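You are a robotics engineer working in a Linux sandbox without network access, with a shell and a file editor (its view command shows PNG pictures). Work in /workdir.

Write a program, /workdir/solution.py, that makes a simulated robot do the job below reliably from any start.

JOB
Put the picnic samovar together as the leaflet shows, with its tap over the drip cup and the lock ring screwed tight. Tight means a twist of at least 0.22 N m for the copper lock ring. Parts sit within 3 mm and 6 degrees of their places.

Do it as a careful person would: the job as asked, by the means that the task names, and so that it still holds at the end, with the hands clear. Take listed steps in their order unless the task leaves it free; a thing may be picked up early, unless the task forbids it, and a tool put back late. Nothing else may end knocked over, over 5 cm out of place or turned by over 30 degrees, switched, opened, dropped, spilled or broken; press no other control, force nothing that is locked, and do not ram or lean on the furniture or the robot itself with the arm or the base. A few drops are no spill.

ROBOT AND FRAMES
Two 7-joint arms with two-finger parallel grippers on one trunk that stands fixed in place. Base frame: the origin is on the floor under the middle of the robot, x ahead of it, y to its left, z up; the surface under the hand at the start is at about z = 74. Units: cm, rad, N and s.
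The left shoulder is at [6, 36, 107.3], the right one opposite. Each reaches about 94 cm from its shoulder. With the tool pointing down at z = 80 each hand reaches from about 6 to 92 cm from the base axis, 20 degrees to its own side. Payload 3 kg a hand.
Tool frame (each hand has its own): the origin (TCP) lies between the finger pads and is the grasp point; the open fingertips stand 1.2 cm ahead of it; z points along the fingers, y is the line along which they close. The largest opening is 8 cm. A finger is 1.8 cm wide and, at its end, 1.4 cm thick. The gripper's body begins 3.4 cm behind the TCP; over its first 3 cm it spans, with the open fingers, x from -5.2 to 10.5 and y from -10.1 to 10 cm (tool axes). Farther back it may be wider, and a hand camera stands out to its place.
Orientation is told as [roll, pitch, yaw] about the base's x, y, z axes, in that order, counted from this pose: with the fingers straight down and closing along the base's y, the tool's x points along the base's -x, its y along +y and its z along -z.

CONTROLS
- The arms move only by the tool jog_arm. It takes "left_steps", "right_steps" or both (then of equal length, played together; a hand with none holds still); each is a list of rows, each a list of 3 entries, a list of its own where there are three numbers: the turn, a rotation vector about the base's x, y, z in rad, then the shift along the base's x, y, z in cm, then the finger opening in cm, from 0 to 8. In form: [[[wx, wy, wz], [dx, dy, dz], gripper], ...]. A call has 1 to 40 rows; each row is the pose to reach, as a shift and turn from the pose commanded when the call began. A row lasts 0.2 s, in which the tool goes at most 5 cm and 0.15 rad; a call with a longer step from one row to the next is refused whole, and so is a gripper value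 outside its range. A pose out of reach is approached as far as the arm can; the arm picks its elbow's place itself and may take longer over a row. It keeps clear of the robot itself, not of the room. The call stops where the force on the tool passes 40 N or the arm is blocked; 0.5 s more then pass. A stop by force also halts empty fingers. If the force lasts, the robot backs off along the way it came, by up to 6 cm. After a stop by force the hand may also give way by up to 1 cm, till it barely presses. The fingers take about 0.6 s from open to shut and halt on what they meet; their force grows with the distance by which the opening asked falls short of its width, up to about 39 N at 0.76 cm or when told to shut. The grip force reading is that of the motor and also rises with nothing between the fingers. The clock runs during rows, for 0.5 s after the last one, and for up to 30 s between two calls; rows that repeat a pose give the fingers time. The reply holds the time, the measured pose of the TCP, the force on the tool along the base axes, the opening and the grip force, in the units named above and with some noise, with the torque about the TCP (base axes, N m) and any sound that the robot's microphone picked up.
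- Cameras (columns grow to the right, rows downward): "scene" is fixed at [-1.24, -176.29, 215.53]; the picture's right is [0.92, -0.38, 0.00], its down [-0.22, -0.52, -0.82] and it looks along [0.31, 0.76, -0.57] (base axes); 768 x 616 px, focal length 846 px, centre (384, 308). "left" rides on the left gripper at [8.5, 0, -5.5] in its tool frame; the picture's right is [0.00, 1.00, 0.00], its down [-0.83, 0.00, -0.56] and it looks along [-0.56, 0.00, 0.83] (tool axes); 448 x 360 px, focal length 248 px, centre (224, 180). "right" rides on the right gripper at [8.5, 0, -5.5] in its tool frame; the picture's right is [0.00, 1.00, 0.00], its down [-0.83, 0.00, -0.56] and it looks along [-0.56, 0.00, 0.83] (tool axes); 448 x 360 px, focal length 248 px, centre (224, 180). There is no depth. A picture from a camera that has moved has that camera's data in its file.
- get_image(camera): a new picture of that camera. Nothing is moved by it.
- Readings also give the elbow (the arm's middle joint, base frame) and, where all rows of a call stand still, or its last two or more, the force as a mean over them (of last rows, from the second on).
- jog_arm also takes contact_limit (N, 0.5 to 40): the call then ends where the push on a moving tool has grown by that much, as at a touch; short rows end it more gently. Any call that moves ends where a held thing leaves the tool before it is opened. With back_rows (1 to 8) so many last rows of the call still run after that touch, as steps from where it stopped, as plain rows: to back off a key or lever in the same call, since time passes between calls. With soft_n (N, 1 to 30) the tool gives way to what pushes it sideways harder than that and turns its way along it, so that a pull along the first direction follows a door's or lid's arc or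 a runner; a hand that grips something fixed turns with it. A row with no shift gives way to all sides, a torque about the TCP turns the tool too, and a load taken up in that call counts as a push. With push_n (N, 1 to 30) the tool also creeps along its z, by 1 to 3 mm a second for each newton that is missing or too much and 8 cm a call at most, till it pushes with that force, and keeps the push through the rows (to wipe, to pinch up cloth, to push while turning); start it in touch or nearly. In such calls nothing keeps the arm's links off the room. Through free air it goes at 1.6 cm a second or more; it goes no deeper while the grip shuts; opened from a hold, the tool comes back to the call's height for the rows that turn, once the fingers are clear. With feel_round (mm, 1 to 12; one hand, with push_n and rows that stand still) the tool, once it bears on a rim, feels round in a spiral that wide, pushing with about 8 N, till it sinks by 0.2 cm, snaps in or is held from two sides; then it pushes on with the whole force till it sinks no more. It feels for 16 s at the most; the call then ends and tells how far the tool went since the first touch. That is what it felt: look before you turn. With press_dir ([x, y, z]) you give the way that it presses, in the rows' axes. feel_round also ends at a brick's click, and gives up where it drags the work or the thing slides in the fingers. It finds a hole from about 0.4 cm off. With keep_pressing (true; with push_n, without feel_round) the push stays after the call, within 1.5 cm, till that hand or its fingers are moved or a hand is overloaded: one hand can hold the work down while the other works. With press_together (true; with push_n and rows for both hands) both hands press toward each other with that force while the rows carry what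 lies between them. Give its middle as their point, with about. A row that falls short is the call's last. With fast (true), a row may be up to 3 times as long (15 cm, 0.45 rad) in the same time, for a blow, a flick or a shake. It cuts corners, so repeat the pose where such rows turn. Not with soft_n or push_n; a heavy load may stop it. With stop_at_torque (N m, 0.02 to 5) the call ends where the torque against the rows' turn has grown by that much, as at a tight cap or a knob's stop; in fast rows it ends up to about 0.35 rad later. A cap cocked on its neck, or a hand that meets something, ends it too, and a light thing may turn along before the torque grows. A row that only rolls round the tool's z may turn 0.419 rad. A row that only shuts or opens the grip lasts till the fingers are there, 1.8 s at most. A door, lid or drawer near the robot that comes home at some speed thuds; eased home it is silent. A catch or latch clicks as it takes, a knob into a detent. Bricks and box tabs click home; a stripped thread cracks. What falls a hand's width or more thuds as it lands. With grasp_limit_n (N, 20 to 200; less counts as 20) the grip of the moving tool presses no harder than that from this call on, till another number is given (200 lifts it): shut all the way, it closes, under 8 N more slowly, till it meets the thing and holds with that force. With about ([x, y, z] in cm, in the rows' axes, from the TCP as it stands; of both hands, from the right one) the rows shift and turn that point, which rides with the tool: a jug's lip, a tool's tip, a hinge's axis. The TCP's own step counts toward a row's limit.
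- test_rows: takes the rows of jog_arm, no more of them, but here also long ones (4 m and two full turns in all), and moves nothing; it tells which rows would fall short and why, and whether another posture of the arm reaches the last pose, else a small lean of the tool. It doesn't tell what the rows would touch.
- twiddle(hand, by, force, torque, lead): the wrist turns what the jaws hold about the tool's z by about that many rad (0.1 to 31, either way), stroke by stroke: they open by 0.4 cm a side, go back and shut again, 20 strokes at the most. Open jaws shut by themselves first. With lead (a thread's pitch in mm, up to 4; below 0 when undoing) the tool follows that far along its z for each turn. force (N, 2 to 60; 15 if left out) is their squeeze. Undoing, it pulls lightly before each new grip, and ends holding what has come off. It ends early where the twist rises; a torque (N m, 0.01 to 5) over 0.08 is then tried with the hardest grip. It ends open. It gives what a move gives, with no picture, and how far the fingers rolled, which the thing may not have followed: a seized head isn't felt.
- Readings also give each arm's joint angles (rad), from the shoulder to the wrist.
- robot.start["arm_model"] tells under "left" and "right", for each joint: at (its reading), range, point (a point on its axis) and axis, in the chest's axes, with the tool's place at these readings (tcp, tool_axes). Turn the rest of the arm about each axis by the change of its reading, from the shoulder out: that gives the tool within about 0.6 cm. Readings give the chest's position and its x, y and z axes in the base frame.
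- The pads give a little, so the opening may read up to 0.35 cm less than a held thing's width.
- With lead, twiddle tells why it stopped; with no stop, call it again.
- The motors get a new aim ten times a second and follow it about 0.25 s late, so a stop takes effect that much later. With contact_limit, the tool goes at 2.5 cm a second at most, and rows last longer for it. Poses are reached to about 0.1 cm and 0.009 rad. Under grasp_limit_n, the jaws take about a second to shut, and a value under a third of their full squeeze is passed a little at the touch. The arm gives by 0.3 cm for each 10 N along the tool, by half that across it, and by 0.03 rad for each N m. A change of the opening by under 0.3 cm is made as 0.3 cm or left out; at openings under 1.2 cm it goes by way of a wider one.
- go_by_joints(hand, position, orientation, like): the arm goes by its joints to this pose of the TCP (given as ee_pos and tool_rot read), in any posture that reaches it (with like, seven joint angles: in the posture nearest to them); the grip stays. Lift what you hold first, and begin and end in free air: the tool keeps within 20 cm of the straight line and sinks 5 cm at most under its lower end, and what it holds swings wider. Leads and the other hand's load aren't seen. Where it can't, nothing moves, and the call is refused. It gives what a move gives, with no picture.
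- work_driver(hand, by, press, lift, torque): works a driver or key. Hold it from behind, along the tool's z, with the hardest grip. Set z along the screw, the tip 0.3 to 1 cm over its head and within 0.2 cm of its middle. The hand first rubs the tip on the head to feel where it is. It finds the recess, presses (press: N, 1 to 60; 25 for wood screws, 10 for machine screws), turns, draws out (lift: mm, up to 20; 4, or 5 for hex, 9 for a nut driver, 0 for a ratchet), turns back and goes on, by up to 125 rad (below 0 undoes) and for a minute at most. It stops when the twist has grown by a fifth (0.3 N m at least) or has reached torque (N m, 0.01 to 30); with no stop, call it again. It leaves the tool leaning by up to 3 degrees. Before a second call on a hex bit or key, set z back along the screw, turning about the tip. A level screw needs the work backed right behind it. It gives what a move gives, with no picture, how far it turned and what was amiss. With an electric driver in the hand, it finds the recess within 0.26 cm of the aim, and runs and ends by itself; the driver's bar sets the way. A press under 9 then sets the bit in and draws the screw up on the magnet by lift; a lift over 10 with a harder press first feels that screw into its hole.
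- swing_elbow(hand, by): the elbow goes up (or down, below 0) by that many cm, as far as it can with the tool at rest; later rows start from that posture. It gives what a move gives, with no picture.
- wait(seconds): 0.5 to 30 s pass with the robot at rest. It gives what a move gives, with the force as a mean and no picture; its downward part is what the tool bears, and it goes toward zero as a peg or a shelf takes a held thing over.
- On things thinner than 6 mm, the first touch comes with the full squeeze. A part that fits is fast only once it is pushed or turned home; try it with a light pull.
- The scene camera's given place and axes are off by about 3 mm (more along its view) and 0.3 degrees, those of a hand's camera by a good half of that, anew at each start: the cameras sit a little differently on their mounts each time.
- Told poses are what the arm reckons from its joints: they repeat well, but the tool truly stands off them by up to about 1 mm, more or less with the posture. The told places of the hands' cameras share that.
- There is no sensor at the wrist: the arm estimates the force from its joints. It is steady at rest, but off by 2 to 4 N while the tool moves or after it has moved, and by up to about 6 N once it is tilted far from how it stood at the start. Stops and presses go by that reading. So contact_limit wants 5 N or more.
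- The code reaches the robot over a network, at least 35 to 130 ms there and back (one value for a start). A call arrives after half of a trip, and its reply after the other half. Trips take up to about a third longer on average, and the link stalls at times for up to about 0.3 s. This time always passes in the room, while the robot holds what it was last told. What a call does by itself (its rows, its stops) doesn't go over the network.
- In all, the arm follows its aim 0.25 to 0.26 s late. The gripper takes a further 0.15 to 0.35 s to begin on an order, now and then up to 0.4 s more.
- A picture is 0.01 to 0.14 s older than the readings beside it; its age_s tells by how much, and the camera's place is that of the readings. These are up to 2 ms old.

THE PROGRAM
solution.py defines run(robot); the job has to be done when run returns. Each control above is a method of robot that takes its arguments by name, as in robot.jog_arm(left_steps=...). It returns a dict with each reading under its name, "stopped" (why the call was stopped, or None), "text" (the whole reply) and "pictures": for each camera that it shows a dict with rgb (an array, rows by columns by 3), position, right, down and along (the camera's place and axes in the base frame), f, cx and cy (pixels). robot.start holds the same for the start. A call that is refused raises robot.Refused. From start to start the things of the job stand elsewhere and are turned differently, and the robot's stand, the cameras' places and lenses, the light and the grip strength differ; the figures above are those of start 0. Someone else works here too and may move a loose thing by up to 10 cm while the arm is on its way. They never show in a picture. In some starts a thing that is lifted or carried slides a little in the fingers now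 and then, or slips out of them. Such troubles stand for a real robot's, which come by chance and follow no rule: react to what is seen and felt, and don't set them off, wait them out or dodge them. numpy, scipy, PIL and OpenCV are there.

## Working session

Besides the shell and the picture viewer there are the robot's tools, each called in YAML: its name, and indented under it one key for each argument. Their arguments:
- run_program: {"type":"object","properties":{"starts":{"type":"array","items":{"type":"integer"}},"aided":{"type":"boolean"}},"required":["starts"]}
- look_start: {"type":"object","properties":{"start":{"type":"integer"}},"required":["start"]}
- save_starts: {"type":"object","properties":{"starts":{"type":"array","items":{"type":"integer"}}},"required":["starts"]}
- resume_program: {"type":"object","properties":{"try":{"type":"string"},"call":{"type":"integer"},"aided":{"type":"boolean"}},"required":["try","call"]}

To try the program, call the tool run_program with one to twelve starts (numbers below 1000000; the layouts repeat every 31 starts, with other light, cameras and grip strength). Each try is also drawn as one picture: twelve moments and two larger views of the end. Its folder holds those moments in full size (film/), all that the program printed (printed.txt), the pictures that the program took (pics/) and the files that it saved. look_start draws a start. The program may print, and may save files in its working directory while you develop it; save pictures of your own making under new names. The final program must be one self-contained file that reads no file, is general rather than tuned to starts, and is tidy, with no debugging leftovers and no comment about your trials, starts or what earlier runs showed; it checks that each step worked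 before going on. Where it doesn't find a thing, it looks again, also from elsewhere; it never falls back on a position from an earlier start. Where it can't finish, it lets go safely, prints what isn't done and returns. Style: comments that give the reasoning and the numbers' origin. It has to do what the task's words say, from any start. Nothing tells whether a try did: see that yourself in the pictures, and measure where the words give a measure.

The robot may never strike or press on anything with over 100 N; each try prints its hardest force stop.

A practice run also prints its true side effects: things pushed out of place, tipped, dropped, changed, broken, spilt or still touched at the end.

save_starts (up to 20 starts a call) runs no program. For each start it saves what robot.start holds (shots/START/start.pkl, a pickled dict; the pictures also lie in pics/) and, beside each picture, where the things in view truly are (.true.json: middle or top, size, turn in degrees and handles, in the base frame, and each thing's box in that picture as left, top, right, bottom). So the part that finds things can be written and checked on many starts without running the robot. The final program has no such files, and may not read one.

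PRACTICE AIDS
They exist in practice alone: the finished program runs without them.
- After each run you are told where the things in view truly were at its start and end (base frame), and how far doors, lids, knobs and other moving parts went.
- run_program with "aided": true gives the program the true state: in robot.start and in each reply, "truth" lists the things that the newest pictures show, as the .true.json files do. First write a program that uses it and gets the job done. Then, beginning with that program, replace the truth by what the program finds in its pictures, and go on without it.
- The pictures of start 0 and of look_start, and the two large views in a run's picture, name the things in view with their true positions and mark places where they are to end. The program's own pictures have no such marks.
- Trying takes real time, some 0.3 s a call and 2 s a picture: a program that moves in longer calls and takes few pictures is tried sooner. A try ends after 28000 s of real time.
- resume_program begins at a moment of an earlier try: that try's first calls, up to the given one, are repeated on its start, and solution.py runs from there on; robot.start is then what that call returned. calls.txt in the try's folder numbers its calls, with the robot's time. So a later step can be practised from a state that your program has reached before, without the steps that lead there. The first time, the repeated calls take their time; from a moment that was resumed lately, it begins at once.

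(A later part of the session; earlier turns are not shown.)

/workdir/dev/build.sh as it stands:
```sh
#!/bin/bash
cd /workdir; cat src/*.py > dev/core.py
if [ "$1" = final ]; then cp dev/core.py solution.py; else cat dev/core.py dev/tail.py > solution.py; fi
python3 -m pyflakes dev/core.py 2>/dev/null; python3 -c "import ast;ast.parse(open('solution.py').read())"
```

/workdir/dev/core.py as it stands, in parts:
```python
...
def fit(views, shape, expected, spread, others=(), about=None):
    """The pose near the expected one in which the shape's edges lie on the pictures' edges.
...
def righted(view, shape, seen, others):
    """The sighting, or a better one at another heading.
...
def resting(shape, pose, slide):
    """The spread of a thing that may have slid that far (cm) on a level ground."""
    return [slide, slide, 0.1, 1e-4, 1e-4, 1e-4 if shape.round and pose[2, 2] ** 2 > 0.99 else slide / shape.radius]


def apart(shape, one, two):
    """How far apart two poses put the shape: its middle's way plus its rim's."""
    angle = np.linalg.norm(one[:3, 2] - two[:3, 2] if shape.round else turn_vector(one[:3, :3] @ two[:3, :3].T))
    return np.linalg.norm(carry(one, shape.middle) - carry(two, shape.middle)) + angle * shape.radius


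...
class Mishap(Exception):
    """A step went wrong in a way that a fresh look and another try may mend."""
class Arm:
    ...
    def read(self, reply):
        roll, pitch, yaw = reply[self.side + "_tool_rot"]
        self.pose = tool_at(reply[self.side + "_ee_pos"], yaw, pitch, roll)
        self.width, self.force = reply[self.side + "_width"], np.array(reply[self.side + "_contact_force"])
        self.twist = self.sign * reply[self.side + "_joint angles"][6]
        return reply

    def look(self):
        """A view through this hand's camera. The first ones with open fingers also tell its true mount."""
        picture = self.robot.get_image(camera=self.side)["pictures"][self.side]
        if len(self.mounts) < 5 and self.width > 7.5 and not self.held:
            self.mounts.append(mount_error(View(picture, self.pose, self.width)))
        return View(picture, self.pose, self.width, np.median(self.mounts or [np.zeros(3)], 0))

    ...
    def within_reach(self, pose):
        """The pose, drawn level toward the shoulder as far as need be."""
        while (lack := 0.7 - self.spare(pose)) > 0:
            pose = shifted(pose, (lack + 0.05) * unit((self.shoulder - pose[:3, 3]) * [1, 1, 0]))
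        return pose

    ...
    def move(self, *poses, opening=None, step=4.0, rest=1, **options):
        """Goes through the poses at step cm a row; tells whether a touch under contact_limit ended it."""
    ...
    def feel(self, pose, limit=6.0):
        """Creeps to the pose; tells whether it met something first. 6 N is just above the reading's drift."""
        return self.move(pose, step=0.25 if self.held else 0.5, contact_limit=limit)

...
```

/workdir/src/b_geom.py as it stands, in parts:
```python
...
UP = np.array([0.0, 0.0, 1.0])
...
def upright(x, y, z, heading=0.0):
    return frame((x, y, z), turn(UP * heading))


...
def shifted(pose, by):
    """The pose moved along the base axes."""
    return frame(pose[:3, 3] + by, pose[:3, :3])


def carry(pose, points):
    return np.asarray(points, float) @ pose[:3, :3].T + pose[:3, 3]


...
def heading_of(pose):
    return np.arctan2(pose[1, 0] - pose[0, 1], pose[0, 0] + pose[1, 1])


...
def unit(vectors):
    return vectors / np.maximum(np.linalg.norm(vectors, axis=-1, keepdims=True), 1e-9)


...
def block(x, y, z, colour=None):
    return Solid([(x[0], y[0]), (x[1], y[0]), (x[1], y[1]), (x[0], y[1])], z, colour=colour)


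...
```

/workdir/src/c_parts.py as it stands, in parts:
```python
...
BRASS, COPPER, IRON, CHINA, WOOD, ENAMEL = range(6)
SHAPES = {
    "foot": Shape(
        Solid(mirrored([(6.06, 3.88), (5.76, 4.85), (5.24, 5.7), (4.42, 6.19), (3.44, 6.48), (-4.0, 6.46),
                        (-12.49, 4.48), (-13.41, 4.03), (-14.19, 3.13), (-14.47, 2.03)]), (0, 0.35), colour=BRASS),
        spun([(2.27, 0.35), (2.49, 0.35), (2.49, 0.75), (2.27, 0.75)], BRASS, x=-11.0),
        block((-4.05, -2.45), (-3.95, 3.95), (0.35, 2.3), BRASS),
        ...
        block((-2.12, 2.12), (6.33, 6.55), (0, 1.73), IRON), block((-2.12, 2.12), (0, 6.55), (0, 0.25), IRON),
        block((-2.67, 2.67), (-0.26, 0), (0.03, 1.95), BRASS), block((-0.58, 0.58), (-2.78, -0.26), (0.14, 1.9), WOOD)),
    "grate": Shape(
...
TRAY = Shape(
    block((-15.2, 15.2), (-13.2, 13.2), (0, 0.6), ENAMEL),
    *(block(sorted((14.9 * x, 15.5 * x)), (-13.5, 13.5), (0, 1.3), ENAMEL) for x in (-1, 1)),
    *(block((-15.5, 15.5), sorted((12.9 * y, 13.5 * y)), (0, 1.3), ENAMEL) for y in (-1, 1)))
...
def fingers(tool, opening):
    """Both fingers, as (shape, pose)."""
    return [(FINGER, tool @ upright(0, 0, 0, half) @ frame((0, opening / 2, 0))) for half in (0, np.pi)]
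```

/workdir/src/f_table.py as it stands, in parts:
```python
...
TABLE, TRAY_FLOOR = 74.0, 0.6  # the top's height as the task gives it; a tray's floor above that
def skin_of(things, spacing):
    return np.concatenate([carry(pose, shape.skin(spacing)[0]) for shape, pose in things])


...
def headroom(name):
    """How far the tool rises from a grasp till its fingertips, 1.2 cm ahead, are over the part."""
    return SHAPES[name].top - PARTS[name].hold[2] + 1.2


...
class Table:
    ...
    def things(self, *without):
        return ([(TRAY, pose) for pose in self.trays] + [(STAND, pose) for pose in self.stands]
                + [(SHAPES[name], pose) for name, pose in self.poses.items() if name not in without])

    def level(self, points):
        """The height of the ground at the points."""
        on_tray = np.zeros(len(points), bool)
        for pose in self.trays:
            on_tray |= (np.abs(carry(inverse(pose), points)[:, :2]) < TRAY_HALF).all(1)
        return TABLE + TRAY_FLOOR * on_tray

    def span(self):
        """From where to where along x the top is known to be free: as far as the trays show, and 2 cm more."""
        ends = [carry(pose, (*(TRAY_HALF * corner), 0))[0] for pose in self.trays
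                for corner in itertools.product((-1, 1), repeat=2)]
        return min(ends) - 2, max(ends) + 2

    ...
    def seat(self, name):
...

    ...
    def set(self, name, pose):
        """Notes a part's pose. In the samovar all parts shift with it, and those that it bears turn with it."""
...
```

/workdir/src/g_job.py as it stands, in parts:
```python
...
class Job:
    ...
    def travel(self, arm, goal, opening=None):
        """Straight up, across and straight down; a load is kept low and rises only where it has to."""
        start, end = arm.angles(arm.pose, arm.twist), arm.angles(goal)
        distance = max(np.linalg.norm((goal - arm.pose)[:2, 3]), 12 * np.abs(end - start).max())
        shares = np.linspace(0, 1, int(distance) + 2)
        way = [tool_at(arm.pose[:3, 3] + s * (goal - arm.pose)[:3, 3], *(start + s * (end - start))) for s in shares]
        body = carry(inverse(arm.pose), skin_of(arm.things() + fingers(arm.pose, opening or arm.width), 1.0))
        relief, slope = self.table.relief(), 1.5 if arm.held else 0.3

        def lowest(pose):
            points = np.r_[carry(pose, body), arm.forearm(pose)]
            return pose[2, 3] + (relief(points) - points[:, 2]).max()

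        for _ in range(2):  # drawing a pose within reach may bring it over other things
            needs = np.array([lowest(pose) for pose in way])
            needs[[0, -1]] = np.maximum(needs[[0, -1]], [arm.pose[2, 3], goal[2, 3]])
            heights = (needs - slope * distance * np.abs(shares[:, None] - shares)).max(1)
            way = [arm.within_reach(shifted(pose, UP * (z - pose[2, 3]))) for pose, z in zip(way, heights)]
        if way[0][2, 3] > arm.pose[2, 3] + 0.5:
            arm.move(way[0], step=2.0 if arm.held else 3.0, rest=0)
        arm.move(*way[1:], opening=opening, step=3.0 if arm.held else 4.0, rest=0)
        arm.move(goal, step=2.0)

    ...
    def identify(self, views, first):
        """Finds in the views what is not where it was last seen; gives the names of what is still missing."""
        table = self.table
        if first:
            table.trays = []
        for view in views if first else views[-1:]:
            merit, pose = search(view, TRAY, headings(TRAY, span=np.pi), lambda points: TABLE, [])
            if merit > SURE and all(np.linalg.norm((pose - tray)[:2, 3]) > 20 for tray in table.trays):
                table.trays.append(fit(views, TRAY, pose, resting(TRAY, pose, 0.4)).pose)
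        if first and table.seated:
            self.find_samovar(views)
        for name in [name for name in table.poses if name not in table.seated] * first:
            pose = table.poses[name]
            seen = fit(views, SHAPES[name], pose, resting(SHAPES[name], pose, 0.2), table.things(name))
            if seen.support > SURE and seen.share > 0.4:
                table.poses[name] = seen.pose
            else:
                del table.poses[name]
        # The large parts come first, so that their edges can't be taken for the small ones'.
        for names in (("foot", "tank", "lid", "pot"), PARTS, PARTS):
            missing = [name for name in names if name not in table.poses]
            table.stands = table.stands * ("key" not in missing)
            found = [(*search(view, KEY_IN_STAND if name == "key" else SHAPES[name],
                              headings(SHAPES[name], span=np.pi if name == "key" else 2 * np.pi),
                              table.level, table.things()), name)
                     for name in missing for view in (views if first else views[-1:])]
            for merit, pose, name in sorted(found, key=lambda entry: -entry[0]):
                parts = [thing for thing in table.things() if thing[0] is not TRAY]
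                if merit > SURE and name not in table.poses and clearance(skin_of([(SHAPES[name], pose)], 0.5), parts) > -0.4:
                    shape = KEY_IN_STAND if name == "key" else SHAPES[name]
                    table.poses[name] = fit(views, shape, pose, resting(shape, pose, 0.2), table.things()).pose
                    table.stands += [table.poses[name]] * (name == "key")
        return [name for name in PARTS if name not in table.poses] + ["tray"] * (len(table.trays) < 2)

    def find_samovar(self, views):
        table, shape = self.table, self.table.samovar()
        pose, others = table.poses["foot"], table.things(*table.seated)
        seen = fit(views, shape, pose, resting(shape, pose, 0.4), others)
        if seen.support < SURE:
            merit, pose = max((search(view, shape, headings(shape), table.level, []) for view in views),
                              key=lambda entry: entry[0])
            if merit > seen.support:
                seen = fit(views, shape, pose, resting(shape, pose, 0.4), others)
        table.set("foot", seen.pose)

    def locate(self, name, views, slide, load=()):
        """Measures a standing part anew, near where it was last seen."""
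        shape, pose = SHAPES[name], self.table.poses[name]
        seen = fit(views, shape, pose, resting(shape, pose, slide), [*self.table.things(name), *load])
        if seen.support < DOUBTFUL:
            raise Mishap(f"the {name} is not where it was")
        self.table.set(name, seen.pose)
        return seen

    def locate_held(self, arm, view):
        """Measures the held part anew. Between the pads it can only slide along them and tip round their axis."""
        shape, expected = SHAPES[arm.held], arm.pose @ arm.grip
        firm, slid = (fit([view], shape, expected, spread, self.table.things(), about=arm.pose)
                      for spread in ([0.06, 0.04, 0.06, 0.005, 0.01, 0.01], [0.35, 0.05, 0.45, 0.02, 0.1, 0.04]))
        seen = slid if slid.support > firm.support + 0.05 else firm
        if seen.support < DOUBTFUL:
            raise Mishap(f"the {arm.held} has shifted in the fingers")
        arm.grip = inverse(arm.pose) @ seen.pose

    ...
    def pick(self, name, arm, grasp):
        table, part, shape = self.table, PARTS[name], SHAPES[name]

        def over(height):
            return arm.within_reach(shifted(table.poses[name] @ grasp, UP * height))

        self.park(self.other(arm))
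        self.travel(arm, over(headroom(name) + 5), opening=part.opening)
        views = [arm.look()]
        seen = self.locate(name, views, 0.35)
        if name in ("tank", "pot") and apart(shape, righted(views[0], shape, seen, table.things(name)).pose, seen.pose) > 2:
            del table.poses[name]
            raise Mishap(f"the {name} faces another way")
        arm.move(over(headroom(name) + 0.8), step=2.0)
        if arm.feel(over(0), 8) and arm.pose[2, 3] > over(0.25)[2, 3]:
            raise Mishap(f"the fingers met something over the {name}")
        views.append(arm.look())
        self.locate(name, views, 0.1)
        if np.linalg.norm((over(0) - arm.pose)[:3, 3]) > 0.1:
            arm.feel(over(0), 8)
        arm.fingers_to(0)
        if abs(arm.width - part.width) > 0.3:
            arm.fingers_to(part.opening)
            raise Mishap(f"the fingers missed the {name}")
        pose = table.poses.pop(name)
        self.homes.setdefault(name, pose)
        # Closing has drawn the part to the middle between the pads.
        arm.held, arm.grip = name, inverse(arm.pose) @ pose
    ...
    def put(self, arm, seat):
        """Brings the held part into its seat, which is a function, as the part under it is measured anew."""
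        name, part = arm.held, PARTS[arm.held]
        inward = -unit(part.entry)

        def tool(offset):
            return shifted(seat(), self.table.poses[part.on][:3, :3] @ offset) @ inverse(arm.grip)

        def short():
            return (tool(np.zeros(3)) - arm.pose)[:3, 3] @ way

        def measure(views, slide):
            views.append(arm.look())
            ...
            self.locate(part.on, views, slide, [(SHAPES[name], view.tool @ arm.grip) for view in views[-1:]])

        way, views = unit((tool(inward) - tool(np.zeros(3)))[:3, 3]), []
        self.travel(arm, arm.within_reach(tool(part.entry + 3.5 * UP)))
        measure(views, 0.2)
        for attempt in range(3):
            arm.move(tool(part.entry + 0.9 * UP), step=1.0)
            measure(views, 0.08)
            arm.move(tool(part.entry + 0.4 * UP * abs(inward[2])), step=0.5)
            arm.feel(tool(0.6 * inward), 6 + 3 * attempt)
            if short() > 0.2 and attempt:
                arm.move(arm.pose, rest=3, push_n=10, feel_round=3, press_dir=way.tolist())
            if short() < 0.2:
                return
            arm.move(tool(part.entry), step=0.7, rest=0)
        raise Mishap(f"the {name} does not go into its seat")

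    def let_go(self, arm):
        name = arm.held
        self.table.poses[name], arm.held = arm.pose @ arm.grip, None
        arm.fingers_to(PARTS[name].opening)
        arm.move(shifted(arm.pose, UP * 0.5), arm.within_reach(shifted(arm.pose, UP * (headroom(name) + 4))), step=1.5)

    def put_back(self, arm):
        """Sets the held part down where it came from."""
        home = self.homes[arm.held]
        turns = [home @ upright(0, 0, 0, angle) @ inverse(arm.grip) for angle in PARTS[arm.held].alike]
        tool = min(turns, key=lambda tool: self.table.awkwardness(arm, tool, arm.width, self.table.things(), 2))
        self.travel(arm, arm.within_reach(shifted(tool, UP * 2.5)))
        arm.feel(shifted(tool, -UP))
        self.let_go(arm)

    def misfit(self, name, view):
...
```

```bash
cd /workdir && python3 - <<'E'
def sub(f,a,b):
    s=open(f).read(); assert s.count(a)==1,(f,a,s.count(a)); open(f,'w').write(s.replace(a,b))
J='src/g_job.py'
sub('src/b_geom.py','''def carry(pose, points):''','''def at_height(pose, z):
    return shifted(pose, UP * (z - pose[2, 3]))


def carry(pose, points):''')
sub(J,'way = [arm.within_reach(shifted(pose, UP * (z - pose[2, 3]))) for','way = [arm.within_reach(at_height(pose, z)) for')
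sub(J,'''                table.poses[name] = seen.pose
            else:''','''                table.poses[name] = at_height(seen.pose, pose[2, 3])
            else:''')
sub(J,'''                    table.poses[name] = fit(views, shape, pose, resting(shape, pose, 0.2), table.things()).pose
''','''                    pose = fit(views, shape, pose, resting(shape, pose, 0.2), table.things()).pose
                    table.poses[name] = table.grounded(name, pose)
''')
sub(J,'table.trays.append(fit(views, TRAY, pose, resting(TRAY, pose, 0.4)).pose)','table.trays.append(at_height(fit(views, TRAY, pose, resting(TRAY, pose, 0.4)).pose, TABLE))')
sub(J,'table.set("foot", seen.pose)','table.set("foot", at_height(seen.pose, TABLE))')
sub(J,'''        """Measures a standing part anew, near where it was last seen."""''','''        """Measures a standing part anew, near where it was last seen. Its height is known better than seen."""''')
sub(J,'self.table.set(name, seen.pose)\n        return seen','self.table.set(name, at_height(seen.pose, pose[2, 3]))\n        return seen')
sub(J,'''        seen = slid if slid.support > firm.support + 0.05 else firm
''','''        seen = firm._replace(pose=at_height(firm.pose, expected[2, 3]))
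        if slid.support > firm.support + 0.06 or abs(firm.pose[2, 3] - expected[2, 3]) > 0.25:
            seen = slid
''')
sub(J,'''        arm.move(over(headroom(name) + 0.8), step=2.0)
        if arm.feel(over(0), 8) and arm.pose[2, 3] > over(0.25)[2, 3]:
            raise Mishap(f"the fingers met something over the {name}")
        views.append(arm.look())
        self.locate(name, views, 0.1)
        if np.linalg.norm((over(0) - arm.pose)[:3, 3]) > 0.1:
''','''        # Someone may move the part at any time, so it is looked for again just over it and between the fingers.
        for height in (headroom(name) + 0.8, 0):
            if arm.feel(over(height), 8) and arm.pose[2, 3] > over(height + 0.25)[2, 3]:
                raise Mishap(f"the fingers met something over the {name}")
            self.locate(name, [arm.look()], 0.1)
        if np.linalg.norm((over(0) - arm.pose)[:3, 3]) > 0.15:
''')
sub(J,'''        views = [arm.look()]
        seen = self.locate(name, views, 0.35)
        if name in ("tank", "pot") and apart(shape, righted(views[0], shape,''','''        view = arm.look()
        seen = self.locate(name, [view], 0.35)
        if name in ("tank", "pot") and apart(shape, righted(view, shape,''')
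sub(J,'''            arm.move(tool(part.entry + 0.4 * UP * abs(inward[2])), step=0.5)
            arm.feel(tool(0.6 * inward), 6 + 3 * attempt)
            if short() > 0.2 and attempt:
                arm.move(arm.pose, rest=3, push_n=10, feel_round=3, press_dir=way.tolist())
            if short() < 0.2:
                return
''','''            # The drawer is slid in 0.08 cm over its floor, which is half of its play.
            lift = UP * (0 if part.entry[2] else 0.08)
            arm.move(tool(part.entry + (0.4 * UP if part.entry[2] else lift)), step=0.5)
            for limit in (6, 10):
                arm.feel(tool(0.6 * inward + lift), limit)
                if short() < home:
                    return
            if attempt:
                arm.move(arm.pose, rest=3, push_n=10, feel_round=3, press_dir=way.tolist())
                if short() < home:
                    return
''')
sub(J,'''        inward = -unit(part.entry)
''','''        inward, home = -unit(part.entry), np.clip(np.linalg.norm(part.entry) / 3, 0.2, 0.3)
''')
sub(J,'''        self.table.poses[name], arm.held = arm.pose @ arm.grip, None
''','''        self.table.poses[name], arm.held = upright(*(arm.pose @ arm.grip)[:2, 3], z, heading_of(arm.pose @ arm.grip)), None
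''')
sub(J,'def let_go(self, arm):','def let_go(self, arm, z):')
sub(J,'''        arm.feel(shifted(tool, -UP))
        self.let_go(arm)''','''        arm.feel(shifted(tool, -UP))
        self.let_go(arm, home[2, 3])''')
sub(J,'''12)
            self.let_go(arm)''','''12)
            self.let_go(arm, TABLE)''')
sub(J,'''@ spin)
        self.let_go(arm)''','''@ spin)
        self.let_go(arm, table.seat(name)[2, 3])''')
sub('src/f_table.py','''    def span(self):''','''    def grounded(self, name, pose):
        """The pose, raised or lowered till the part bears on the ground."""
        points = skin_of([(SHAPES[name], pose)], 0.5)
        return shifted(pose, UP * (self.level(points) - points[:, 2]).max())

    def span(self):''')
sub('src/c_parts.py','block((-2.67, 2.67), (-0.26, 0), (0.03, 1.95), BRASS)','block((-2.67, 2.67), (-0.26, 0), (0, 1.95), BRASS)')
E
sh dev/build.sh
```

```text
(no output)
```

run_program:
  starts: [1,2,3,4]
  aided: true

```text
start 1: the program ran to its end; ended at 202 s after 113 calls; force stops 0; side effects: none; picture: runs/015_start1/film.png
truly, at the start (base frame, cm): samovar foot middle [80.5, -6.1, 77.0], turned -109.0 degrees; ash drawer middle [64.3, -38.1, 75.6], turned -82.0 degrees; samovar tank middle [76.2, 23.5, 82.5], turned -89.0 degrees; iron grate middle [72.3, 10.9, 76.0], turned -89.0 degrees; samovar ring lid middle [84.0, -46.1, 75.9], turned -82.0 degrees; tap key middle [63.3, 10.8, 77.2], turned -89.0 degrees; brass drip cup middle [62.7, 17.8, 75.9], turned -89.0 degrees; samovar crown middle [74.3, -49.4, 76.1], turned -82.0 degrees; blue china cover middle [65.9, -50.0, 76.1], turned -82.0 degrees; blue china pot middle [76.9, -34.7, 77.5], turned -82.0 degrees; copper lock ring middle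 [62.3, 26.3, 75.2], turned -89.0 degrees; samovar tank tray middle [73.2, 19.4, 74.9], turned -89.0 degrees; china teapot tray middle [74.8, -41.3, 74.7], turned -82.0 degrees
truly, at the end (base frame, cm): samovar foot middle [69.7, -3.7, 77.0], turned -102.0 degrees; ash drawer middle [68.0, -42.8, 75.6], turned -83.0 degrees; samovar tank middle [76.2, 23.5, 82.5], turned -89.0 degrees; iron grate middle [72.3, 10.9, 76.0], turned -89.0 degrees; samovar ring lid middle [84.0, -46.1, 75.9], turned -82.0 degrees; tap key middle [63.3, 10.8, 77.2], turned -89.0 degrees; brass drip cup middle [63.2, -2.4, 75.7], turned -86.0 degrees; samovar crown middle [74.4, -49.4, 76.1], turned -82.0 degrees; blue china cover middle [65.9, -50.0, 76.1], turned -82.0 degrees; blue china pot middle [76.9, -34.7, 77.5], turned -82.0 degrees; copper lock ring middle [62.3, 26.3, 75.2], turned -89.0 degrees; samovar tank tray middle [73.2, 19.4, 74.9], turned -89.0 degrees; china teapot tray middle [74.8, -41.3, 74.7], turned -82.0 degrees
the drawer is not where it was; trying again
neither hand can take the drawer where it lies; trying again
neither hand can take the drawer where it lies; trying again
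neither hand can take the drawer where it lies; trying again
neither hand can take the drawer where it lies; giving up
Not done: neither hand can take the drawer where it lies
calls 113 time 202.2 pictures 27

start 2: the program ran to its end; ended at 632 s after 303 calls; force stops 0; side effects: none; picture: runs/015_start2/film.png
truly, at the start (base frame, cm): samovar foot middle [72.3, 0.2, 77.0], turned -91.0 degrees; ash drawer middle [65.6, -29.9, 75.6], turned -86.0 degrees; samovar tank middle [77.8, 32.0, 82.5], turned -82.0 degrees; iron grate middle [75.5, 19.0, 76.0], turned -82.0 degrees; samovar ring lid middle [84.8, -39.0, 75.9], turned -86.0 degrees; tap key middle [66.6, 17.7, 77.2], turned -82.0 degrees; brass drip cup middle [65.1, 24.6, 75.9], turned -82.0 degrees; samovar crown middle [75.0, -41.8, 76.1], turned -86.0 degrees; blue china cover middle [66.5, -41.9, 76.1], turned -86.0 degrees; blue china pot middle [78.4, -27.3, 77.5], turned -86.0 degrees; copper lock ring middle [63.6, 33.0, 75.2], turned -82.0 degrees; samovar tank tray middle [75.3, 27.6, 74.9], turned -82.0 degrees; china teapot tray middle [75.9, -33.7, 74.7], turned -86.0 degrees
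truly, at the end (base frame, cm): samovar foot middle [68.1, 0.3, 77.0], turned -83.0 degrees; ash drawer middle [65.6, -29.9, 75.6], turned -86.0 degrees; samovar tank middle [77.8, 32.0, 82.5], turned -82.0 degrees; iron grate middle [75.5, 19.0, 76.0], turned -82.0 degrees; samovar ring lid middle [84.8, -39.0, 75.9], turned -86.0 degrees; tap key middle [66.6, 17.7, 77.2], turned -82.0 degrees; brass drip cup middle [65.1, 24.6, 75.9], turned -82.0 degrees; samovar crown middle [75.0, -41.4, 76.1], turned 129.0 degrees; blue china cover middle [66.5, -41.9, 76.1], turned -86.0 degrees; blue china pot middle [78.4, -27.3, 77.5], turned -86.0 degrees; copper lock ring middle [63.6, 33.0, 75.2], turned -82.0 degrees; china teapot tray middle [75.9, -33.7, 74.7], turned -86.0 degrees; samovar leaflet middle [105.6, -10.3, 87.3], turned -93.0 degrees; samovar tank tray middle [75.3, 27.6, 74.9], turned -82.0 degrees
the foot is not where it was; trying again
the cup does not go into its seat; trying again
the cup does not go into its seat; trying again
the cup does not go into its seat; trying again
the cup does not go into its seat; trying again
the cup does not go into its seat; giving up
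Not done: the cup does not go into its seat
calls 303 time 631.7 pictures 58

start 3: the program ran to its end; ended at 488 s after 275 calls; force stops 0; side effects: none; picture: runs/015_start3/film.png
truly, at the start (base frame, cm): samovar foot middle [79.9, 2.2, 77.0], turned -108.0 degrees; ash drawer middle [64.5, -28.9, 75.6], turned -91.0 degrees; samovar tank middle [76.3, 31.7, 82.5], turned -88.0 degrees; iron grate middle [72.8, 19.0, 76.0], turned -88.0 degrees; samovar ring lid middle [82.9, -39.7, 75.9], turned -91.0 degrees; tap key middle [63.8, 18.7, 77.2], turned -88.0 degrees; brass drip cup middle [63.0, 25.6, 75.9], turned -88.0 degrees; samovar crown middle [72.9, -41.6, 76.1], turned -91.0 degrees; blue china cover middle [64.4, -41.0, 76.1], turned -91.0 degrees; blue china pot middle [77.5, -27.4, 77.5], turned -91.0 degrees; copper lock ring middle [62.3, 34.1, 75.2], turned -88.0 degrees; china teapot tray middle [74.5, -33.6, 74.7], turned -91.0 degrees; samovar tank tray middle [73.4, 27.6, 74.9], turned -88.0 degrees
truly, at the end (base frame, cm): samovar foot middle [72.2, 1.5, 77.0], turned -101.0 degrees; ash drawer middle [75.9, -1.4, 75.4], turned -101.0 degrees; samovar tank middle [73.7, 1.2, 87.1], turned -102.0 degrees; samovar ring lid middle [76.6, 0.5, 91.2], turned -43.0 degrees; tap key middle [68.2, 2.3, 84.4], turned -105.0 degrees; brass drip cup middle [65.8, 2.7, 75.7], turned -83.0 degrees; copper lock ring middle [76.5, 0.6, 93.1], turned -122.0 degrees; china teapot tray middle [74.5, -33.6, 74.7], turned -91.0 degrees; samovar tank tray middle [73.4, 27.6, 74.9], turned -88.0 degrees
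calls 275 time 488.1 pictures 69

start 4: the program ran to its end; ended at 545 s after 296 calls; force stops 0; side effects: none; picture: runs/015_start4/film.png
truly, at the start (base frame, cm): samovar foot middle [69.7, -4.3, 77.0], turned -91.0 degrees; ash drawer middle [64.5, -28.5, 75.6], turned -92.0 degrees; samovar tank middle [76.7, 32.5, 82.5], turned -92.0 degrees; iron grate middle [72.1, 20.2, 76.0], turned -92.0 degrees; samovar ring lid middle [82.7, -39.6, 75.9], turned -92.0 degrees; tap key middle [63.1, 20.5, 77.2], turned -92.0 degrees; brass drip cup middle [62.9, 27.5, 75.9], turned -92.0 degrees; samovar crown middle [72.6, -41.3, 76.1], turned -92.0 degrees; blue china cover middle [64.1, -40.6, 76.1], turned -92.0 degrees; blue china pot middle [77.5, -27.2, 77.5], turned -92.0 degrees; copper lock ring middle [63.0, 36.0, 75.2], turned -92.0 degrees; samovar tank tray middle [73.5, 28.6, 74.9], turned -92.0 degrees; china teapot tray middle [74.3, -33.4, 74.7], turned -92.0 degrees
truly, at the end (base frame, cm): samovar foot middle [69.7, -0.8, 77.0], turned -97.0 degrees; ash drawer middle [73.7, -3.4, 75.4], turned -97.0 degrees; samovar tank middle [71.1, -1.0, 87.1], turned -98.0 degrees; samovar ring lid middle [74.0, -1.3, 91.2], turned -55.0 degrees; tap key middle [65.6, -0.3, 84.4], turned -110.0 degrees; brass drip cup middle [63.1, 0.0, 75.7], turned -172.0 degrees; samovar crown middle [74.1, -1.4, 95.2], turned -77.0 degrees; blue china cover middle [74.1, -1.4, 102.6], turned -70.0 degrees; blue china pot middle [74.1, -1.2, 98.8], turned -98.0 degrees; copper lock ring middle [74.0, -1.4, 93.1], turned -137.0 degrees; china teapot tray middle [74.3, -33.4, 74.7], turned -92.0 degrees; samovar tank tray middle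 [73.5, 28.6, 74.9], turned -92.0 degrees
the ring slipped out of the fingers; trying again
calls 296 time 545.4 pictures 75
```

```bash
cd /workdir; cat > dev/lg.sh <<'E'
#!/bin/bash
# lg.sh run start from to [width]
grep -v search runs/$(printf %03d $1)_start$2/log.txt | awk -v a=$3 -v b=$4 '{n=substr($0,2,3)+0; if(n>=a&&n<=b)print}' | sed -e 's/stopped in row \([0-9]*\) ([a-z]* hand): the force on the tool changed by as much as was asked/TOUCH \1/' -e "s/'contact_limit': /cl/" -e 's/  */ /g' | cut -c1-${5:-170}
E
chmod +x dev/lg.sh; tail -qn1 runs/015*/log.txt; dev/lg.sh 15 1 30 75 | grep -v "jog_.* w [0-9. ]*$"; echo; dev/lg.sh 15 2 12 75
```

```text
[113   202] END 306 s real
[303   632] END 993 s real
[275   488] END 954 s real
[296   545] END 1040 s real
[ 32 75] look 6 right
[ 32 75] fit foot [6] s0.3 sup 0.79 sh 1.00 n958 [74.08 -4.61 74.01] h-11.6 t0.0 d[ 0.09 -0.16 0.01] ERR [ 0.29 -0.04 0.01] h0.4 tt0
[ 32 75] PLAN cup cost 1.0 left grasp [-0.52 -0.1 0. ] spin 0.26
[ 32 75] PICK cup left 
[ 32 75] PARK right
[ 37 83] look 7 left
[ 37 83] fit cup [7] s0.35 sup 0.89 sh 1.00 n238 [62.69 17.68 74.6 ] h-0.0 t0.0 d[0.02 0.02 0. ] ERR [-0.01 -0.12 0. ] h-0.0 tt0
[ 39 86] look 8 left
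[ 39 86] fit cup [8] s0.1 sup 0.87 sh 1.00 n239 [62.68 17.68 74.59] h-0.0 t0.0 d[-0.01 0. -0.01] ERR [-0.02 -0.12 -0.01] h-0.0 tt0
[ 41 88] look 9 left
[ 41 88] fit cup [9] s0.1 sup 0.94 sh 1.00 n235 [62.69 17.67 74.58] h-0.0 t0.0 d[ 0. -0.01 -0.02] ERR [-0.01 -0.13 -0.02] h-0.0 tt0
[ 43 91] PUT left 
[ 47 95] look 10 left
[ 47 95] fit cup* [10] s0.06 sup 0.86 sh 0.98 n231 [63.23 -2.42 78.22] h3.6 t0.1 d[-0.07 0.02 -0.03] ERR [-0.07 -0.12 0.02] h-0.0 tt0
[ 47 95] fit cup* [10] s0.35 sup 0.86 sh 0.98 n231 [63.22 -2.41 78.23] h3.6 t0.1 d[-0.08 0.03 -0.02] ERR [-0.08 -0.11 0.03] h-0.0 tt0
[ 47 95] fit foot [10] s0.2 sup 0.64 sh 0.54 n528 [73.89 -4.7 73.95] h-11.7 t0.0 d[-0.2 -0.1 -0.05] ERR [ 0.1 -0.14 -0.05] h0.3 tt0
[ 49 97] look 11 left
[ 49 97] fit cup* [11] s0.06 sup 0.91 sh 0.98 n232 [63.09 -2.42 75.64] h3.1 t0.2 d[-0.05 0.02 -0.06] ERR [-0.11 -0.02 -0.06] h-0.0 tt0
[ 49 97] fit cup* [11] s0.35 sup 0.91 sh 0.98 n232 [63.09 -2.42 75.64] h3.1 t0.2 d[-0.05 0.02 -0.06] ERR [-0.11 -0.02 -0.06] h-0.0 tt0
[ 49 97] fit foot [10, 11] s0.08 sup 0.57 sh 0.71 n1170 [73.85 -4.7 73.97] h-11.8 t0.0 d[-0.04 0.01 -0.03] ERR [ 0.06 -0.13 -0.03] h0.2 tt0
[ 51 100] jog_ l 7 {cl6} [63.15, -2.5, 76.83] [-0.004, -0.103, -0.459] F [1.5, -0.3, -0.4] w 5.59 44.9 TOUCH 5; the commanded pose now lies on the row's line, as far alon
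[ 51 100] LET_GO left 
[ 54 103] look 12 left
[ 54 103] fit foot [12] s0.1 sup 0.62 sh 0.88 n857 [73.81 -4.69 73.97] h-12.0 t0.0 d[-0.04 0. -0.03] ERR [ 0.02 -0.12 -0.03] h-0.0 tt0
[ 54 103] fit cup [12] s0.15 sup 0.93 sh 1.00 n235 [63.11 -2.5 74.4 ] h-12.0 t0.0 d[ 0.04 -0.1 -0. ] ERR [-0.09 -0.1 -0. ] h-0.0 tt0
[ 54 103] MISFIT cup 0.11 0.0
[ 54 103] PLAN drawer cost 9.9 right grasp [ 1.71 -0.2 -0. ] spin 0.00
[ 54 103] PICK drawer right 
[ 54 103] PARK left
[ 60 115] look 13 right
[ 60 115] fit drawer [13] s0.35 sup 0.72 sh 1.00 n263 [ 64.57 -39.97 74.72] h7.9 t0.0 d[-0.09 0.25 0.12] ERR [ 0.01 -0.02 0.12] h-0.1 tt0
[ 62 117] look 14 right
[ 62 117] fit drawer [14] s0.1 sup 0.30 sh 0.87 n229 [ 64.77 -40.05 74.31] h8.6 t0.0 d[ 0.2 -0.08 -0.29] ERR [-3.46 4.6 -0.29] h1.6 tt0
[ 62 117] MISHAP in pick the drawer is not where it was
[ 62 117] SURVEY drawer
[ 66 124] look 15 right
[ 69 127] look 16 left
[ 69 127] PARK right
[ 74 133] look 17 left
[ 74 133] fit tray [15, 16, 17] s0.4 sup 0.54 sh 0.99 n1549 [ 74.39 -41.78 74.16] h7.7 t0.0 d[ 0. 0.01 -0.04] 
[ 74 133] fit tray [15, 16, 17] s0.4 sup 0.53 sh 1.00 n2380 [72.56 19.46 74.11] h-179.0 t0.0 d[0.02 0.01 0.02] 
[ 74 133] fit stack [15, 16, 17] s0.4 sup 0.59 sh 1.00 n2841 [73.8 -4.7 74.06] h-11.9 t0.0 d[-0.01 -0. 0.06] 
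[ 74 133] fit lid [15, 16, 17] s0.2 sup 0.74 sh 1.00 n373 [ 84.34 -46.3 74.64] h0.0 t0.0 d[ 0.02 -0.03 0.04] ERR [ 0.34 -0.2 0.04] h-0.0 tt0
[ 74 133] fit tank [15, 16, 17] s0.2 sup 0.59 sh 1.00 n1659 [79.11 23.42 74.56] h0.9 t0.0 d[-0.02 0. -0.04] ERR [ 0.04 -0.13 -0.04] h-0.1 tt0
[ 74 133] fit pot [15, 16, 17] s0.2 sup 0.45 sh 1.00 n672 [ 77.1 -35.04 74.64] h7.6 t0.0 d[0. 0.01 0.04] ERR [ 0.17 -0.14 0.04] h-0.4 tt0
[ 74 133] fit ring [15, 16, 17] s0.2 sup 0.88 sh 1.00 n363 [62.23 26.17 74.62] h-0.0 t0.0 d[-0.03 -0. 0.02] ERR [-0.07 -0.13 0.02] h-0.0 tt0
[ 74 133] fit grate [15, 16, 17] s0.2 sup 0.74 sh 1.00 n305 [72.28 10.8 74.56] h-0.0 t0.0 d[-0. -0.01 -0.04] ERR [-0.02 -0.1 -0.04] h-0.0 tt0
[ 74 133] fit cover [15, 16, 17] s0.2 sup 0.74 sh 1.00 n127 [ 66.05 -50.25 74.62] h0.0 t0.0 d[ 0.05 -0.1 0.02] ERR [ 0.15 -0.25 0.02] h-0.0 tt0
[ 74 133] fit key [15, 16, 17] s0.2 sup 0.56 sh 0.89 n151 [63.27 10.66 74.58] h-178.6 t0.0 d[-0.02 0. -0.02] ERR [-0.03 -0.14 -0.02] h-179.6 tt0
[ 74 133] fit crown [15, 16, 17] s0.2 sup 0.70 sh 1.00 n313 [ 74.65 -49.61 74.65] h-0.0 t0.0 d[ 0.04 -0.05 0.05] ERR [ 0.25 -0.21 0.05] h-0.0 tt0
[ 74 133] fit drawer [15, 16, 17] s0.2 sup 0.07 sh 1.00 n470 [ 64.45 -39.96 74.59] h6.6 t0.0 d[-0.12 0.01 -0.01] ERR [-3.78 4.7 -0.01] h-0.4 tt0
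[ 74 133] fit drawer [15, 16, 17] s0.2 sup 0.62 sh 1.00 n468 [ 68.29 -44.74 74.77] h7.1 t0.0 d[-0.02 0.01 0.04] ERR [ 0.07 -0.08 0.17] h0.1 tt0
[ 74 133] SURVEY drawer
[ 74 133] PARK left

[ 12 44] jog_ l 11 [45.87, 40.07, 104.99] [-0.007, -0.007, 0.0] F [1.9, -0.9, 0.9] w 8.0 0.1 
[ 13 45] jog_ l 2 [46.08, 39.96, 105.01] [0.007, 0.004, 0.0] F [0.0, -0.9, 0.4] w 8.0 0.0 
[ 14 48] jog_ r 14 [76.58, 0.02, 90.02] [0.003, -0.096, 1.026] F [0.4, -0.2, 0.0] w 8.0 0.1 
[ 15 49] jog_ r 3 [76.39, 0.06, 86.22] [-0.005, -0.1, 1.026] F [0.1, -1.2, -0.1] w 8.0 0.1 
[ 16 49] look 3 right
[ 16 49] fit foot [3] s0.35 sup 0.29 sh 0.85 n781 [75.35 1.27 74.1 ] h-1.5 t0.0 d[-1.14 1.24 0.1 ] ERR [ 3.97 -1.76 0.1 ] h-0.5 tt0
[ 16 49] MISHAP in pick the foot is not where it was
[ 16 49] SURVEY foot
[ 17 51] jog_ r 3 [76.44, 0.07, 93.23] [-0.005, -0.1, 1.026] F [0.4, -1.4, 2.1] w 8.0 0.0 
[ 18 53] jog_ r 10 [59.92, -32.02, 103.99] [0.003, -0.006, 0.0] F [-0.5, 0.3, 0.7] w 8.0 0.0 
[ 19 54] jog_ r 2 [60.08, -32.02, 103.95] [-0.004, 0.009, 0.002] F [0.9, -0.5, 2.4] w 8.0 0.1 
[ 20 54] look 4 right
[ 21 56] jog_ l 5 [59.97, 29.96, 103.98] [0.005, 0.004, 0.002] F [-1.9, -0.7, -0.7] w 8.0 0.1 
[ 22 57] jog_ l 2 [60.0, 30.05, 104.07] [-0.007, -0.003, 0.002] F [-0.7, -0.7, -1.1] w 8.0 0.0 
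[ 23 57] look 5 left
[ 23 57] PARK right
[ 24 59] jog_ r 5 [45.93, -39.99, 105.04] [0.002, -0.005, -0.007] F [1.7, -0.2, -1.7] w 8.0 0.0 
[ 25 60] jog_ r 2 [46.06, -40.01, 105.04] [0.0, -0.002, 0.002] F [0.5, 0.1, -1.1] w 8.0 0.0 
[ 26 62] jog_ l 8 [60.04, 0.95, 103.98] [0.002, -0.005, 0.004] F [0.1, -0.4, 0.3] w 8.0 0.1 
[ 27 63] jog_ l 2 [60.0, 0.97, 103.96] [0.003, 0.003, -0.007] F [0.2, -0.3, 0.3] w 8.0 0.0 
[ 28 63] look 6 left
[ 28 63] fit tray [4, 5, 6] s0.4 sup 0.51 sh 1.00 n1792 [ 75.17 -33.61 74.1 ] h-175.5 t0.0 d[-0.02 -0.04 0.16] 
[ 28 63] fit tray [4, 5, 6] s0.4 sup 0.43 sh 1.00 n1982 [74.77 27.47 73.97] h-171.9 t0.0 d[-0.11 0.32 0.26] 
[ 28 63] fit foot [4, 5, 6] s0.2 sup 0.10 sh 1.00 n2862 [76.6 0.27 73.93] h-2.0 t0.0 d[ 0.12 0.23 -0.07] ERR [ 8.42 -4.66 -0.07] h-1.0 tt0
[ 28 63] fit lid [4, 5, 6] s0.2 sup 0.62 sh 1.00 n530 [ 84.63 -39.06 74.72] h-0.0 t0.0 d[-0.07 0.02 0.12] ERR [-0.17 -0.06 0.12] h-0.0 tt0
[ 28 63] fit tank [4, 5, 6] s0.2 sup 0.57 sh 1.00 n1441 [80.71 32.3 74.5 ] h8.1 t0.0 d[-0. -0.03 -0.1 ] ERR [ 0.07 -0.1 -0.1 ] h0.1 tt0
[ 28 63] fit pot [4, 5, 6] s0.2 sup 0.40 sh 1.00 n870 [ 78.33 -27.57 74.58] h15.6 t0.0 d[-0.02 -0.03 -0.02] ERR [-0.09 -0.07 -0.02] h11.6 tt0
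[ 28 63] fit ring [4, 5, 6] s0.2 sup 0.85 sh 1.00 n258 [63.62 32.9 74.57] h-0.0 t0.0 d[-0. -0.02 -0.03] ERR [ 0.02 -0.1 -0.03] h-0.0 tt0
[ 28 63] fit cup [4, 5, 6] s0.2 sup 0.67 sh 0.26 n117 [65.04 24.47 74.56] h-0.0 t0.0 d[-0.06 -0.05 -0.04] ERR [-0.06 -0.13 -0.04] h-0.0 tt0
[ 28 63] fit cover [4, 5, 6] s0.2 sup 0.82 sh 1.00 n122 [ 66.29 -41.89 74.62] h-0.0 t0.0 d[-0.01 0.03 0.02] ERR [-0.21 0.01 0.02] h-0.0 tt0
[ 28 63] fit key [4, 5, 6] s0.2 sup 0.59 sh 0.88 n151 [66.58 17.64 74.56] h-172.8 t0.0 d[-0. -0.02 -0.04] ERR [-0.02 -0.06 -0.04] h179.2 tt0
[ 28 63] fit crown [4, 5, 6] s0.2 sup 0.56 sh 0.89 n544 [64.94 24.23 74.42] h-0.0 t0.0 d[-0.02 -0.05 -0.18] ERR [-10.06 66.03 -0.18] h-0.0 tt0
[ 28 63] fit grate [4, 5, 6] s0.2 sup 0.63 sh 1.00 n307 [75.49 18.89 74.51] h0.0 t0.0 d[ 0.02 -0.04 -0.09] ERR [-0.01 -0.11 -0.09] h-0.0 tt0
[ 28 63] fit drawer [4, 5, 6] s0.2 sup 0.53 sh 1.00 n703 [ 65.54 -31.77 74.79] h4.1 t0.0 d[-0.03 -0.03 0.19] ERR [-0.19 -0.01 0.19] h0.1 tt0
[ 28 63] fit foot [4, 5, 6] s0.2 sup 0.71 sh 1.00 n2250 [68.19 4.8 74.02] h-1.4 t0.0 d[-0.04 -0.01 0.13] ERR [ 0.01 -0.12 0.02] h-0.4 tt0
[ 28 63] fit pot [4, 5, 6] s0.2 sup 0.48 sh 1.00 n895 [ 78.32 -27.56 74.6 ] h4.5 t0.0 d[-0.09 0.06 -0.01] ERR [-0.1 -0.06 -0. ] h0.5 tt0
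[ 28 63] fit cup [4, 5, 6] s0.2 sup 0.49 sh 1.00 n242 [ 75.83 -42.19 74.63] h0.0 t0.0 d[-0.02 -0. 0.02] ERR [ 10.73 -66.79 0.03] h-0.0 tt0
[ 28 63] SITE [72.69 1.8 74. ] h-1.4 t0.0
[ 28 63] PLAN foot cost 0.3 right grasp [1.02 0. 0. ] spin 0.00
[ 28 63] PICK foot right 
[ 28 63] PARK left
[ 29 84] jog_ l 11 [46.02, 39.97, 105.0] [0.002, 0.0, 0.0] F [-1.1, -0.1, 0.9] w 8.0 0.0 
[ 30 85] jog_ l 2 [45.98, 40.13, 104.99] [0.0, 0.0, 0.0] F [-0.5, 0.0, 1.1] w 8.0 0.1 
[ 31 89] jog_ r 14 [68.19, 4.85, 89.99] [-0.002, 0.009, 1.028] F [2.1, -0.2, 1.9] w 8.0 0.1 
[ 32 90] jog_ r 3 [68.2, 4.8, 86.22] [0.0, -0.009, 1.019] F [0.1, -1.0, 0.8] w 8.0 0.1 
[ 33 90] look 7 right
[ 33 90] fit foot [7] s0.35 sup 0.72 sh 0.95 n860 [68.12 4.97 73.96] h-1.2 t0.0 d[-0.07 0.16 -0.04] ERR [-0.06 0.04 -0.04] h-0.2 tt0
[ 34 93] jog_ r 10 {cl8} [68.11, 4.97, 82.0] [0.0, 0.003, 1.027] F [0.3, -1.4, 0.7] w 8.0 0.1 
[ 35 93] look 8 right
[ 35 93] fit foot [8] s0.1 sup 0.70 sh 0.85 n797 [68.21 5.01 73.92] h-1.1 t0.0 d[ 0.09 0.04 -0.08] ERR [ 0.03 0.08 -0.08] h-0.1 tt0
[ 36 95] jog_ r 6 {cl8} [68.24, 5.03, 79.81] [0.0, 0.003, 1.027] F [-0.1, 0.4, 1.3] w 8.0 0.1 
[ 37 95] look 9 right
[ 37 95] fit foot [9] s0.1 sup 0.67 sh 0.79 n707 [68.19 4.97 73.93] h-1.2 t0.0 d[-0.02 -0.04 -0.07] ERR [ 0.01 0.04 -0.07] h-0.2 tt0
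[ 38 97] jog_ r 3 [68.23, 5.02, 79.81] [0.0, 0.002, 1.027] F [-0.7, 0.6, 1.5] w 6.35 34.0 
[ 39 98] jog_ r 3 [68.21, 5.0, 81.75] [0.002, 0.003, 1.027] F [1.2, -0.8, -11.9] w 6.35 34.8 
[ 40 100] jog_ r 7 [72.74, 1.8, 81.79] [0.002, 0.002, 1.027] F [-0.6, 0.5, -12.4] w 6.35 34.5 
[ 41 101] jog_ r 3 [72.7, 1.9, 80.86] [-0.002, 0.002, 1.017] F [0.5, -0.4, -10.8] w 6.35 35.2 
[ 42 103] jog_ r 7 {cl12} [72.76, 1.91, 79.85] [0.005, -0.007, 1.023] F [-2.5, -0.4, -1.8] w 6.35 35.2 
[ 42 103] LET_GO right 
[ 43 106] jog_ r 3 [72.71, 1.87, 79.86] [0.005, -0.005, 1.022] F [-0.2, -1.1, 1.6] w 7.97 0.0 
[ 44 107] jog_ r 5 [72.72, 1.89, 84.94] [0.002, 0.0, 1.023] F [-0.4, 0.6, -0.2] w 7.97 0.0 
[ 45 109] jog_ r 5 [72.73, 1.92, 97.04] [0.004, 0.002, 1.023] F [-1.5, -1.4, -1.7] w 7.97 0.1 
[ 46 111] jog_ r 9 [59.76, 2.13, 101.0] [0.0, -0.007, -0.022] F [0.8, -1.4, 0.1] w 7.97 0.1 
[ 47 112] jog_ r 2 [59.71, 2.28, 101.04] [-0.003, 0.004, -0.028] F [-0.1, 0.5, -1.0] w 7.97 0.0 
[ 48 112] look 10 right
[ 48 112] fit foot [10] s0.3 sup 0.79 sh 1.00 n958 [72.67 1.68 73.83] h-1.7 t0.0 d[-0.06 -0.23 -0.17] ERR [ 0.09 -0.07 -0.17] h0.3 tt0
[ 48 112] PLAN cup cost 1.0 right grasp [ 1.05 -0. -0. ] spin -0.52
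[ 48 112] PICK cup right 
[ 48 112] PARK left
[ 49 116] jog_ r 13 [75.81, -42.16, 86.88] [0.002, 0.0, 1.054] F [-0.6, 0.0, 0.5] w 7.56 0.1 
[ 50 117] jog_ r 3 [75.82, -42.16, 83.37] [0.0, 0.004, 1.04] F [1.0, -0.3, -0.1] w 7.56 0.1 
[ 51 117] look 11 right
[ 51 117] fit cup [11] s0.35 sup 0.40 sh 1.00 n242 [ 75.51 -41.47 74.74] h-0.0 t0.0 d[-0.32 0.71 0.14] ERR [ 10.41 -66.07 0.14] h-0.0 tt0
[ 52 120] jog_ r 10 {cl8} [75.51, -41.46, 79.23] [0.0, -0.005, 1.049] F [0.6, -0.9, 0.3] w 7.56 0.1 
[ 53 120] look 12 right
[ 53 120] fit cup [12] s0.1 sup 0.39 sh 1.00 n234 [ 75.45 -41.42 74.56] h-0.0 t0.0 d[-0.05 0.05 -0.04] ERR [ 10.35 -66.02 -0.04] h-0.0 tt0
[ 54 122] jog_ r 6 {cl8} [75.5, -41.49, 76.89] [0.0, 0.004, 1.049] F [0.8, -0.5, 0.7] w 7.56 0.1 
[ 55 122] look 13 right
[ 55 122] fit cup [13] s0.1 sup 0.41 sh 1.00 n237 [ 75.51 -41.31 74.73] h-0.0 t0.0 d[0.06 0.12 0.13] ERR [ 10.41 -65.91 0.13] h-0.0 tt0
[ 56 123] jog_ r 2 {cl8} [75.51, -41.24, 76.88] [0.0, 0.004, 1.049] F [0.3, 0.0, 1.1] w 7.56 0.0 
[ 57 125] jog_ r 3 [75.5, -41.23, 76.83] [0.002, -0.004, 1.044] F [1.0, -1.2, 0.0] w 5.7 34.9 
[ 58 126] jog_ r 3 [75.46, -41.28, 78.9] [0.002, -0.004, 1.044] F [1.2, -1.5, -2.5] w 5.7 35.4 
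[ 58 126] PUT right 
[ 59 127] jog_ r 1 [75.47, -41.29, 80.23] [0.002, -0.004, 1.044] F [1.5, 1.1, -0.2] w 5.7 34.7 
[ 60 131] jog_ r 17 [61.8, 1.98, 80.38] [-0.002, -0.003, 0.497] F [1.9, -0.2, -0.4] w 5.7 35.1 
[ 61 132] jog_ r 2 [61.67, 2.1, 80.55] [0.0, -0.005, 0.491] F [1.3, 0.1, -0.2] w 5.7 34.9 
[ 62 132] look 14 right
[ 62 132] fit cup* [14] s0.06 sup 0.38 sh 1.00 n235 [61.58 2.08 78.43] h-31.7 t0.5 d[-0.04 0.02 0.11] ERR [ -3.52 -22.52 3.83] h-0.0 tt0
[ 62 132] fit cup* [14] s0.35 sup 0.38 sh 1.00 n237 [61.54 2.04 78.47] h-31.7 t0.4 d[-0.08 -0.03 0.15] ERR [ -3.56 -22.56 3.87] h-0.0 tt0
[ 62 132] fit foot [14] s0.2 sup 0.62 sh 0.48 n509 [72.67 1.75 73.95] h-1.8 t0.0 d[-0. 0.07 -0.05] ERR [ 0.09 -0. -0.05] h0.2 tt0
[ 63 134] jog_ r 4 [61.83, 2.05, 77.87] [0.007, 0.001, 0.482] F [-0.5, -0.8, 0.2] w 5.7 34.6 
[ 64 134] look 15 right
[ 64 134] fit cup* [15] s0.06 sup 0.37 sh 0.99 n233 [61.71 2.09 75.7 ] h-32.2 t0.9 d[-0.02 0.04 0.06] ERR [ -3.39 -22.51 1.1 ] h-0.0 tt0
[ 64 134] fit cup* [15] s0.35 sup 0.39 sh 1.00 n237 [61.65 1.99 75.83] h-32.2 t0.4 d[-0.08 -0.05 0.18] ERR [ -3.45 -22.61 1.23] h-0.0 tt0
[ 64 134] fit foot [14, 15] s0.08 sup 0.54 sh 0.58 n1051 [72.65 1.74 73.97] h-1.8 t0.0 d[-0.02 -0.01 -0.03] ERR [ 0.08 -0.02 -0.03] h0.2 tt0
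[ 65 135] jog_ r 3 [61.73, 2.08, 77.39] [-0.009, -0.007, 0.49] F [-0.3, -0.6, -0.8] w 5.7 35.0 
[ 66 137] jog_ r 7 {cl6} [61.83, 2.11, 77.11] [-0.005, -0.007, 0.492] F [-0.1, -0.8, 0.1] w 5.7 34.0 TOUCH 4; the commanded pose now lies on the row's line, as far along 
[ 67 138] jog_ r 6 {cl10} [61.85, 2.13, 77.11] [-0.003, -0.007, 0.492] F [0.8, -0.5, -0.8] w 5.67 34.6 TOUCH 4; the commanded pose now lies on the row's line, as far alon
[ 68 139] jog_ r 1 [61.69, 2.09, 77.12] [0.0, -0.014, 0.492] F [0.4, -0.8, 3.3] w 5.61 32.4 
[ 69 140] jog_ r 2 [61.77, 2.02, 77.7] [0.0, -0.014, 0.483] F [0.2, -0.6, -1.1] w 5.61 32.5 
[ 70 140] look 16 right
[ 70 140] fit cup* [16] s0.06 sup 0.41 sh 0.97 n229 [61.6 2.12 75.41] h-32.2 t0.3 d[-0.09 0.07 -0.06] ERR [ -3.5 -22.48 0.81] h-0.0 tt0
[ 70 140] fit cup* [16] s0.35 sup 0.41 sh 1.00 n236 [61.44 1.89 75.81] h-32.1 t3.0 d[-0.25 -0.17 0.34] ERR [ -3.66 -22.71 1.21] h-0.0 tt0
[ 70 140] fit foot [14, 15, 16] s0.08 sup 0.56 sh 0.58 n1473 [72.65 1.74 73.98] h-1.8 t0.0 d[-0. 0. -0.02] ERR [ 0.07 -0.01 -0.02] h0.2 tt0
[ 71 141] jog_ r 2 [61.85, 2.02, 77.39] [-0.005, -0.007, 0.492] F [-0.4, -0.9, -1.6] w 5.61 31.6 
[ 72 143] jog_ r 7 {cl6} [61.89, 2.04, 77.12] [-0.005, -0.007, 0.492] F [-0.1, 0.7, -0.5] w 5.61 32.2 TOUCH 4; the commanded pose now lies on the row's line, as far along
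[ 73 144] jog_ r 6 {cl10} [61.88, 2.01, 77.12] [-0.003, -0.007, 0.492] F [-1.3, 0.7, 0.4] w 5.61 32.0 TOUCH 4; the commanded pose now lies on the row's line, as far along
[ 74 161] jog_ r 4 {'push_n': 10, 'feel_round': 3, 'press_dir': [-2.4030869170133024e-06, -2.376244356394613e-06, -0.9999999999942893]} [61.97, 2.25, 77.12] [-0.002, -0.0
[ 75 162] jog_ r 1 [61.92, 2.11, 77.1] [-0.002, -0.011, 0.51] F [0.3, 4.3, 9.6] w 5.61 32.2 
```

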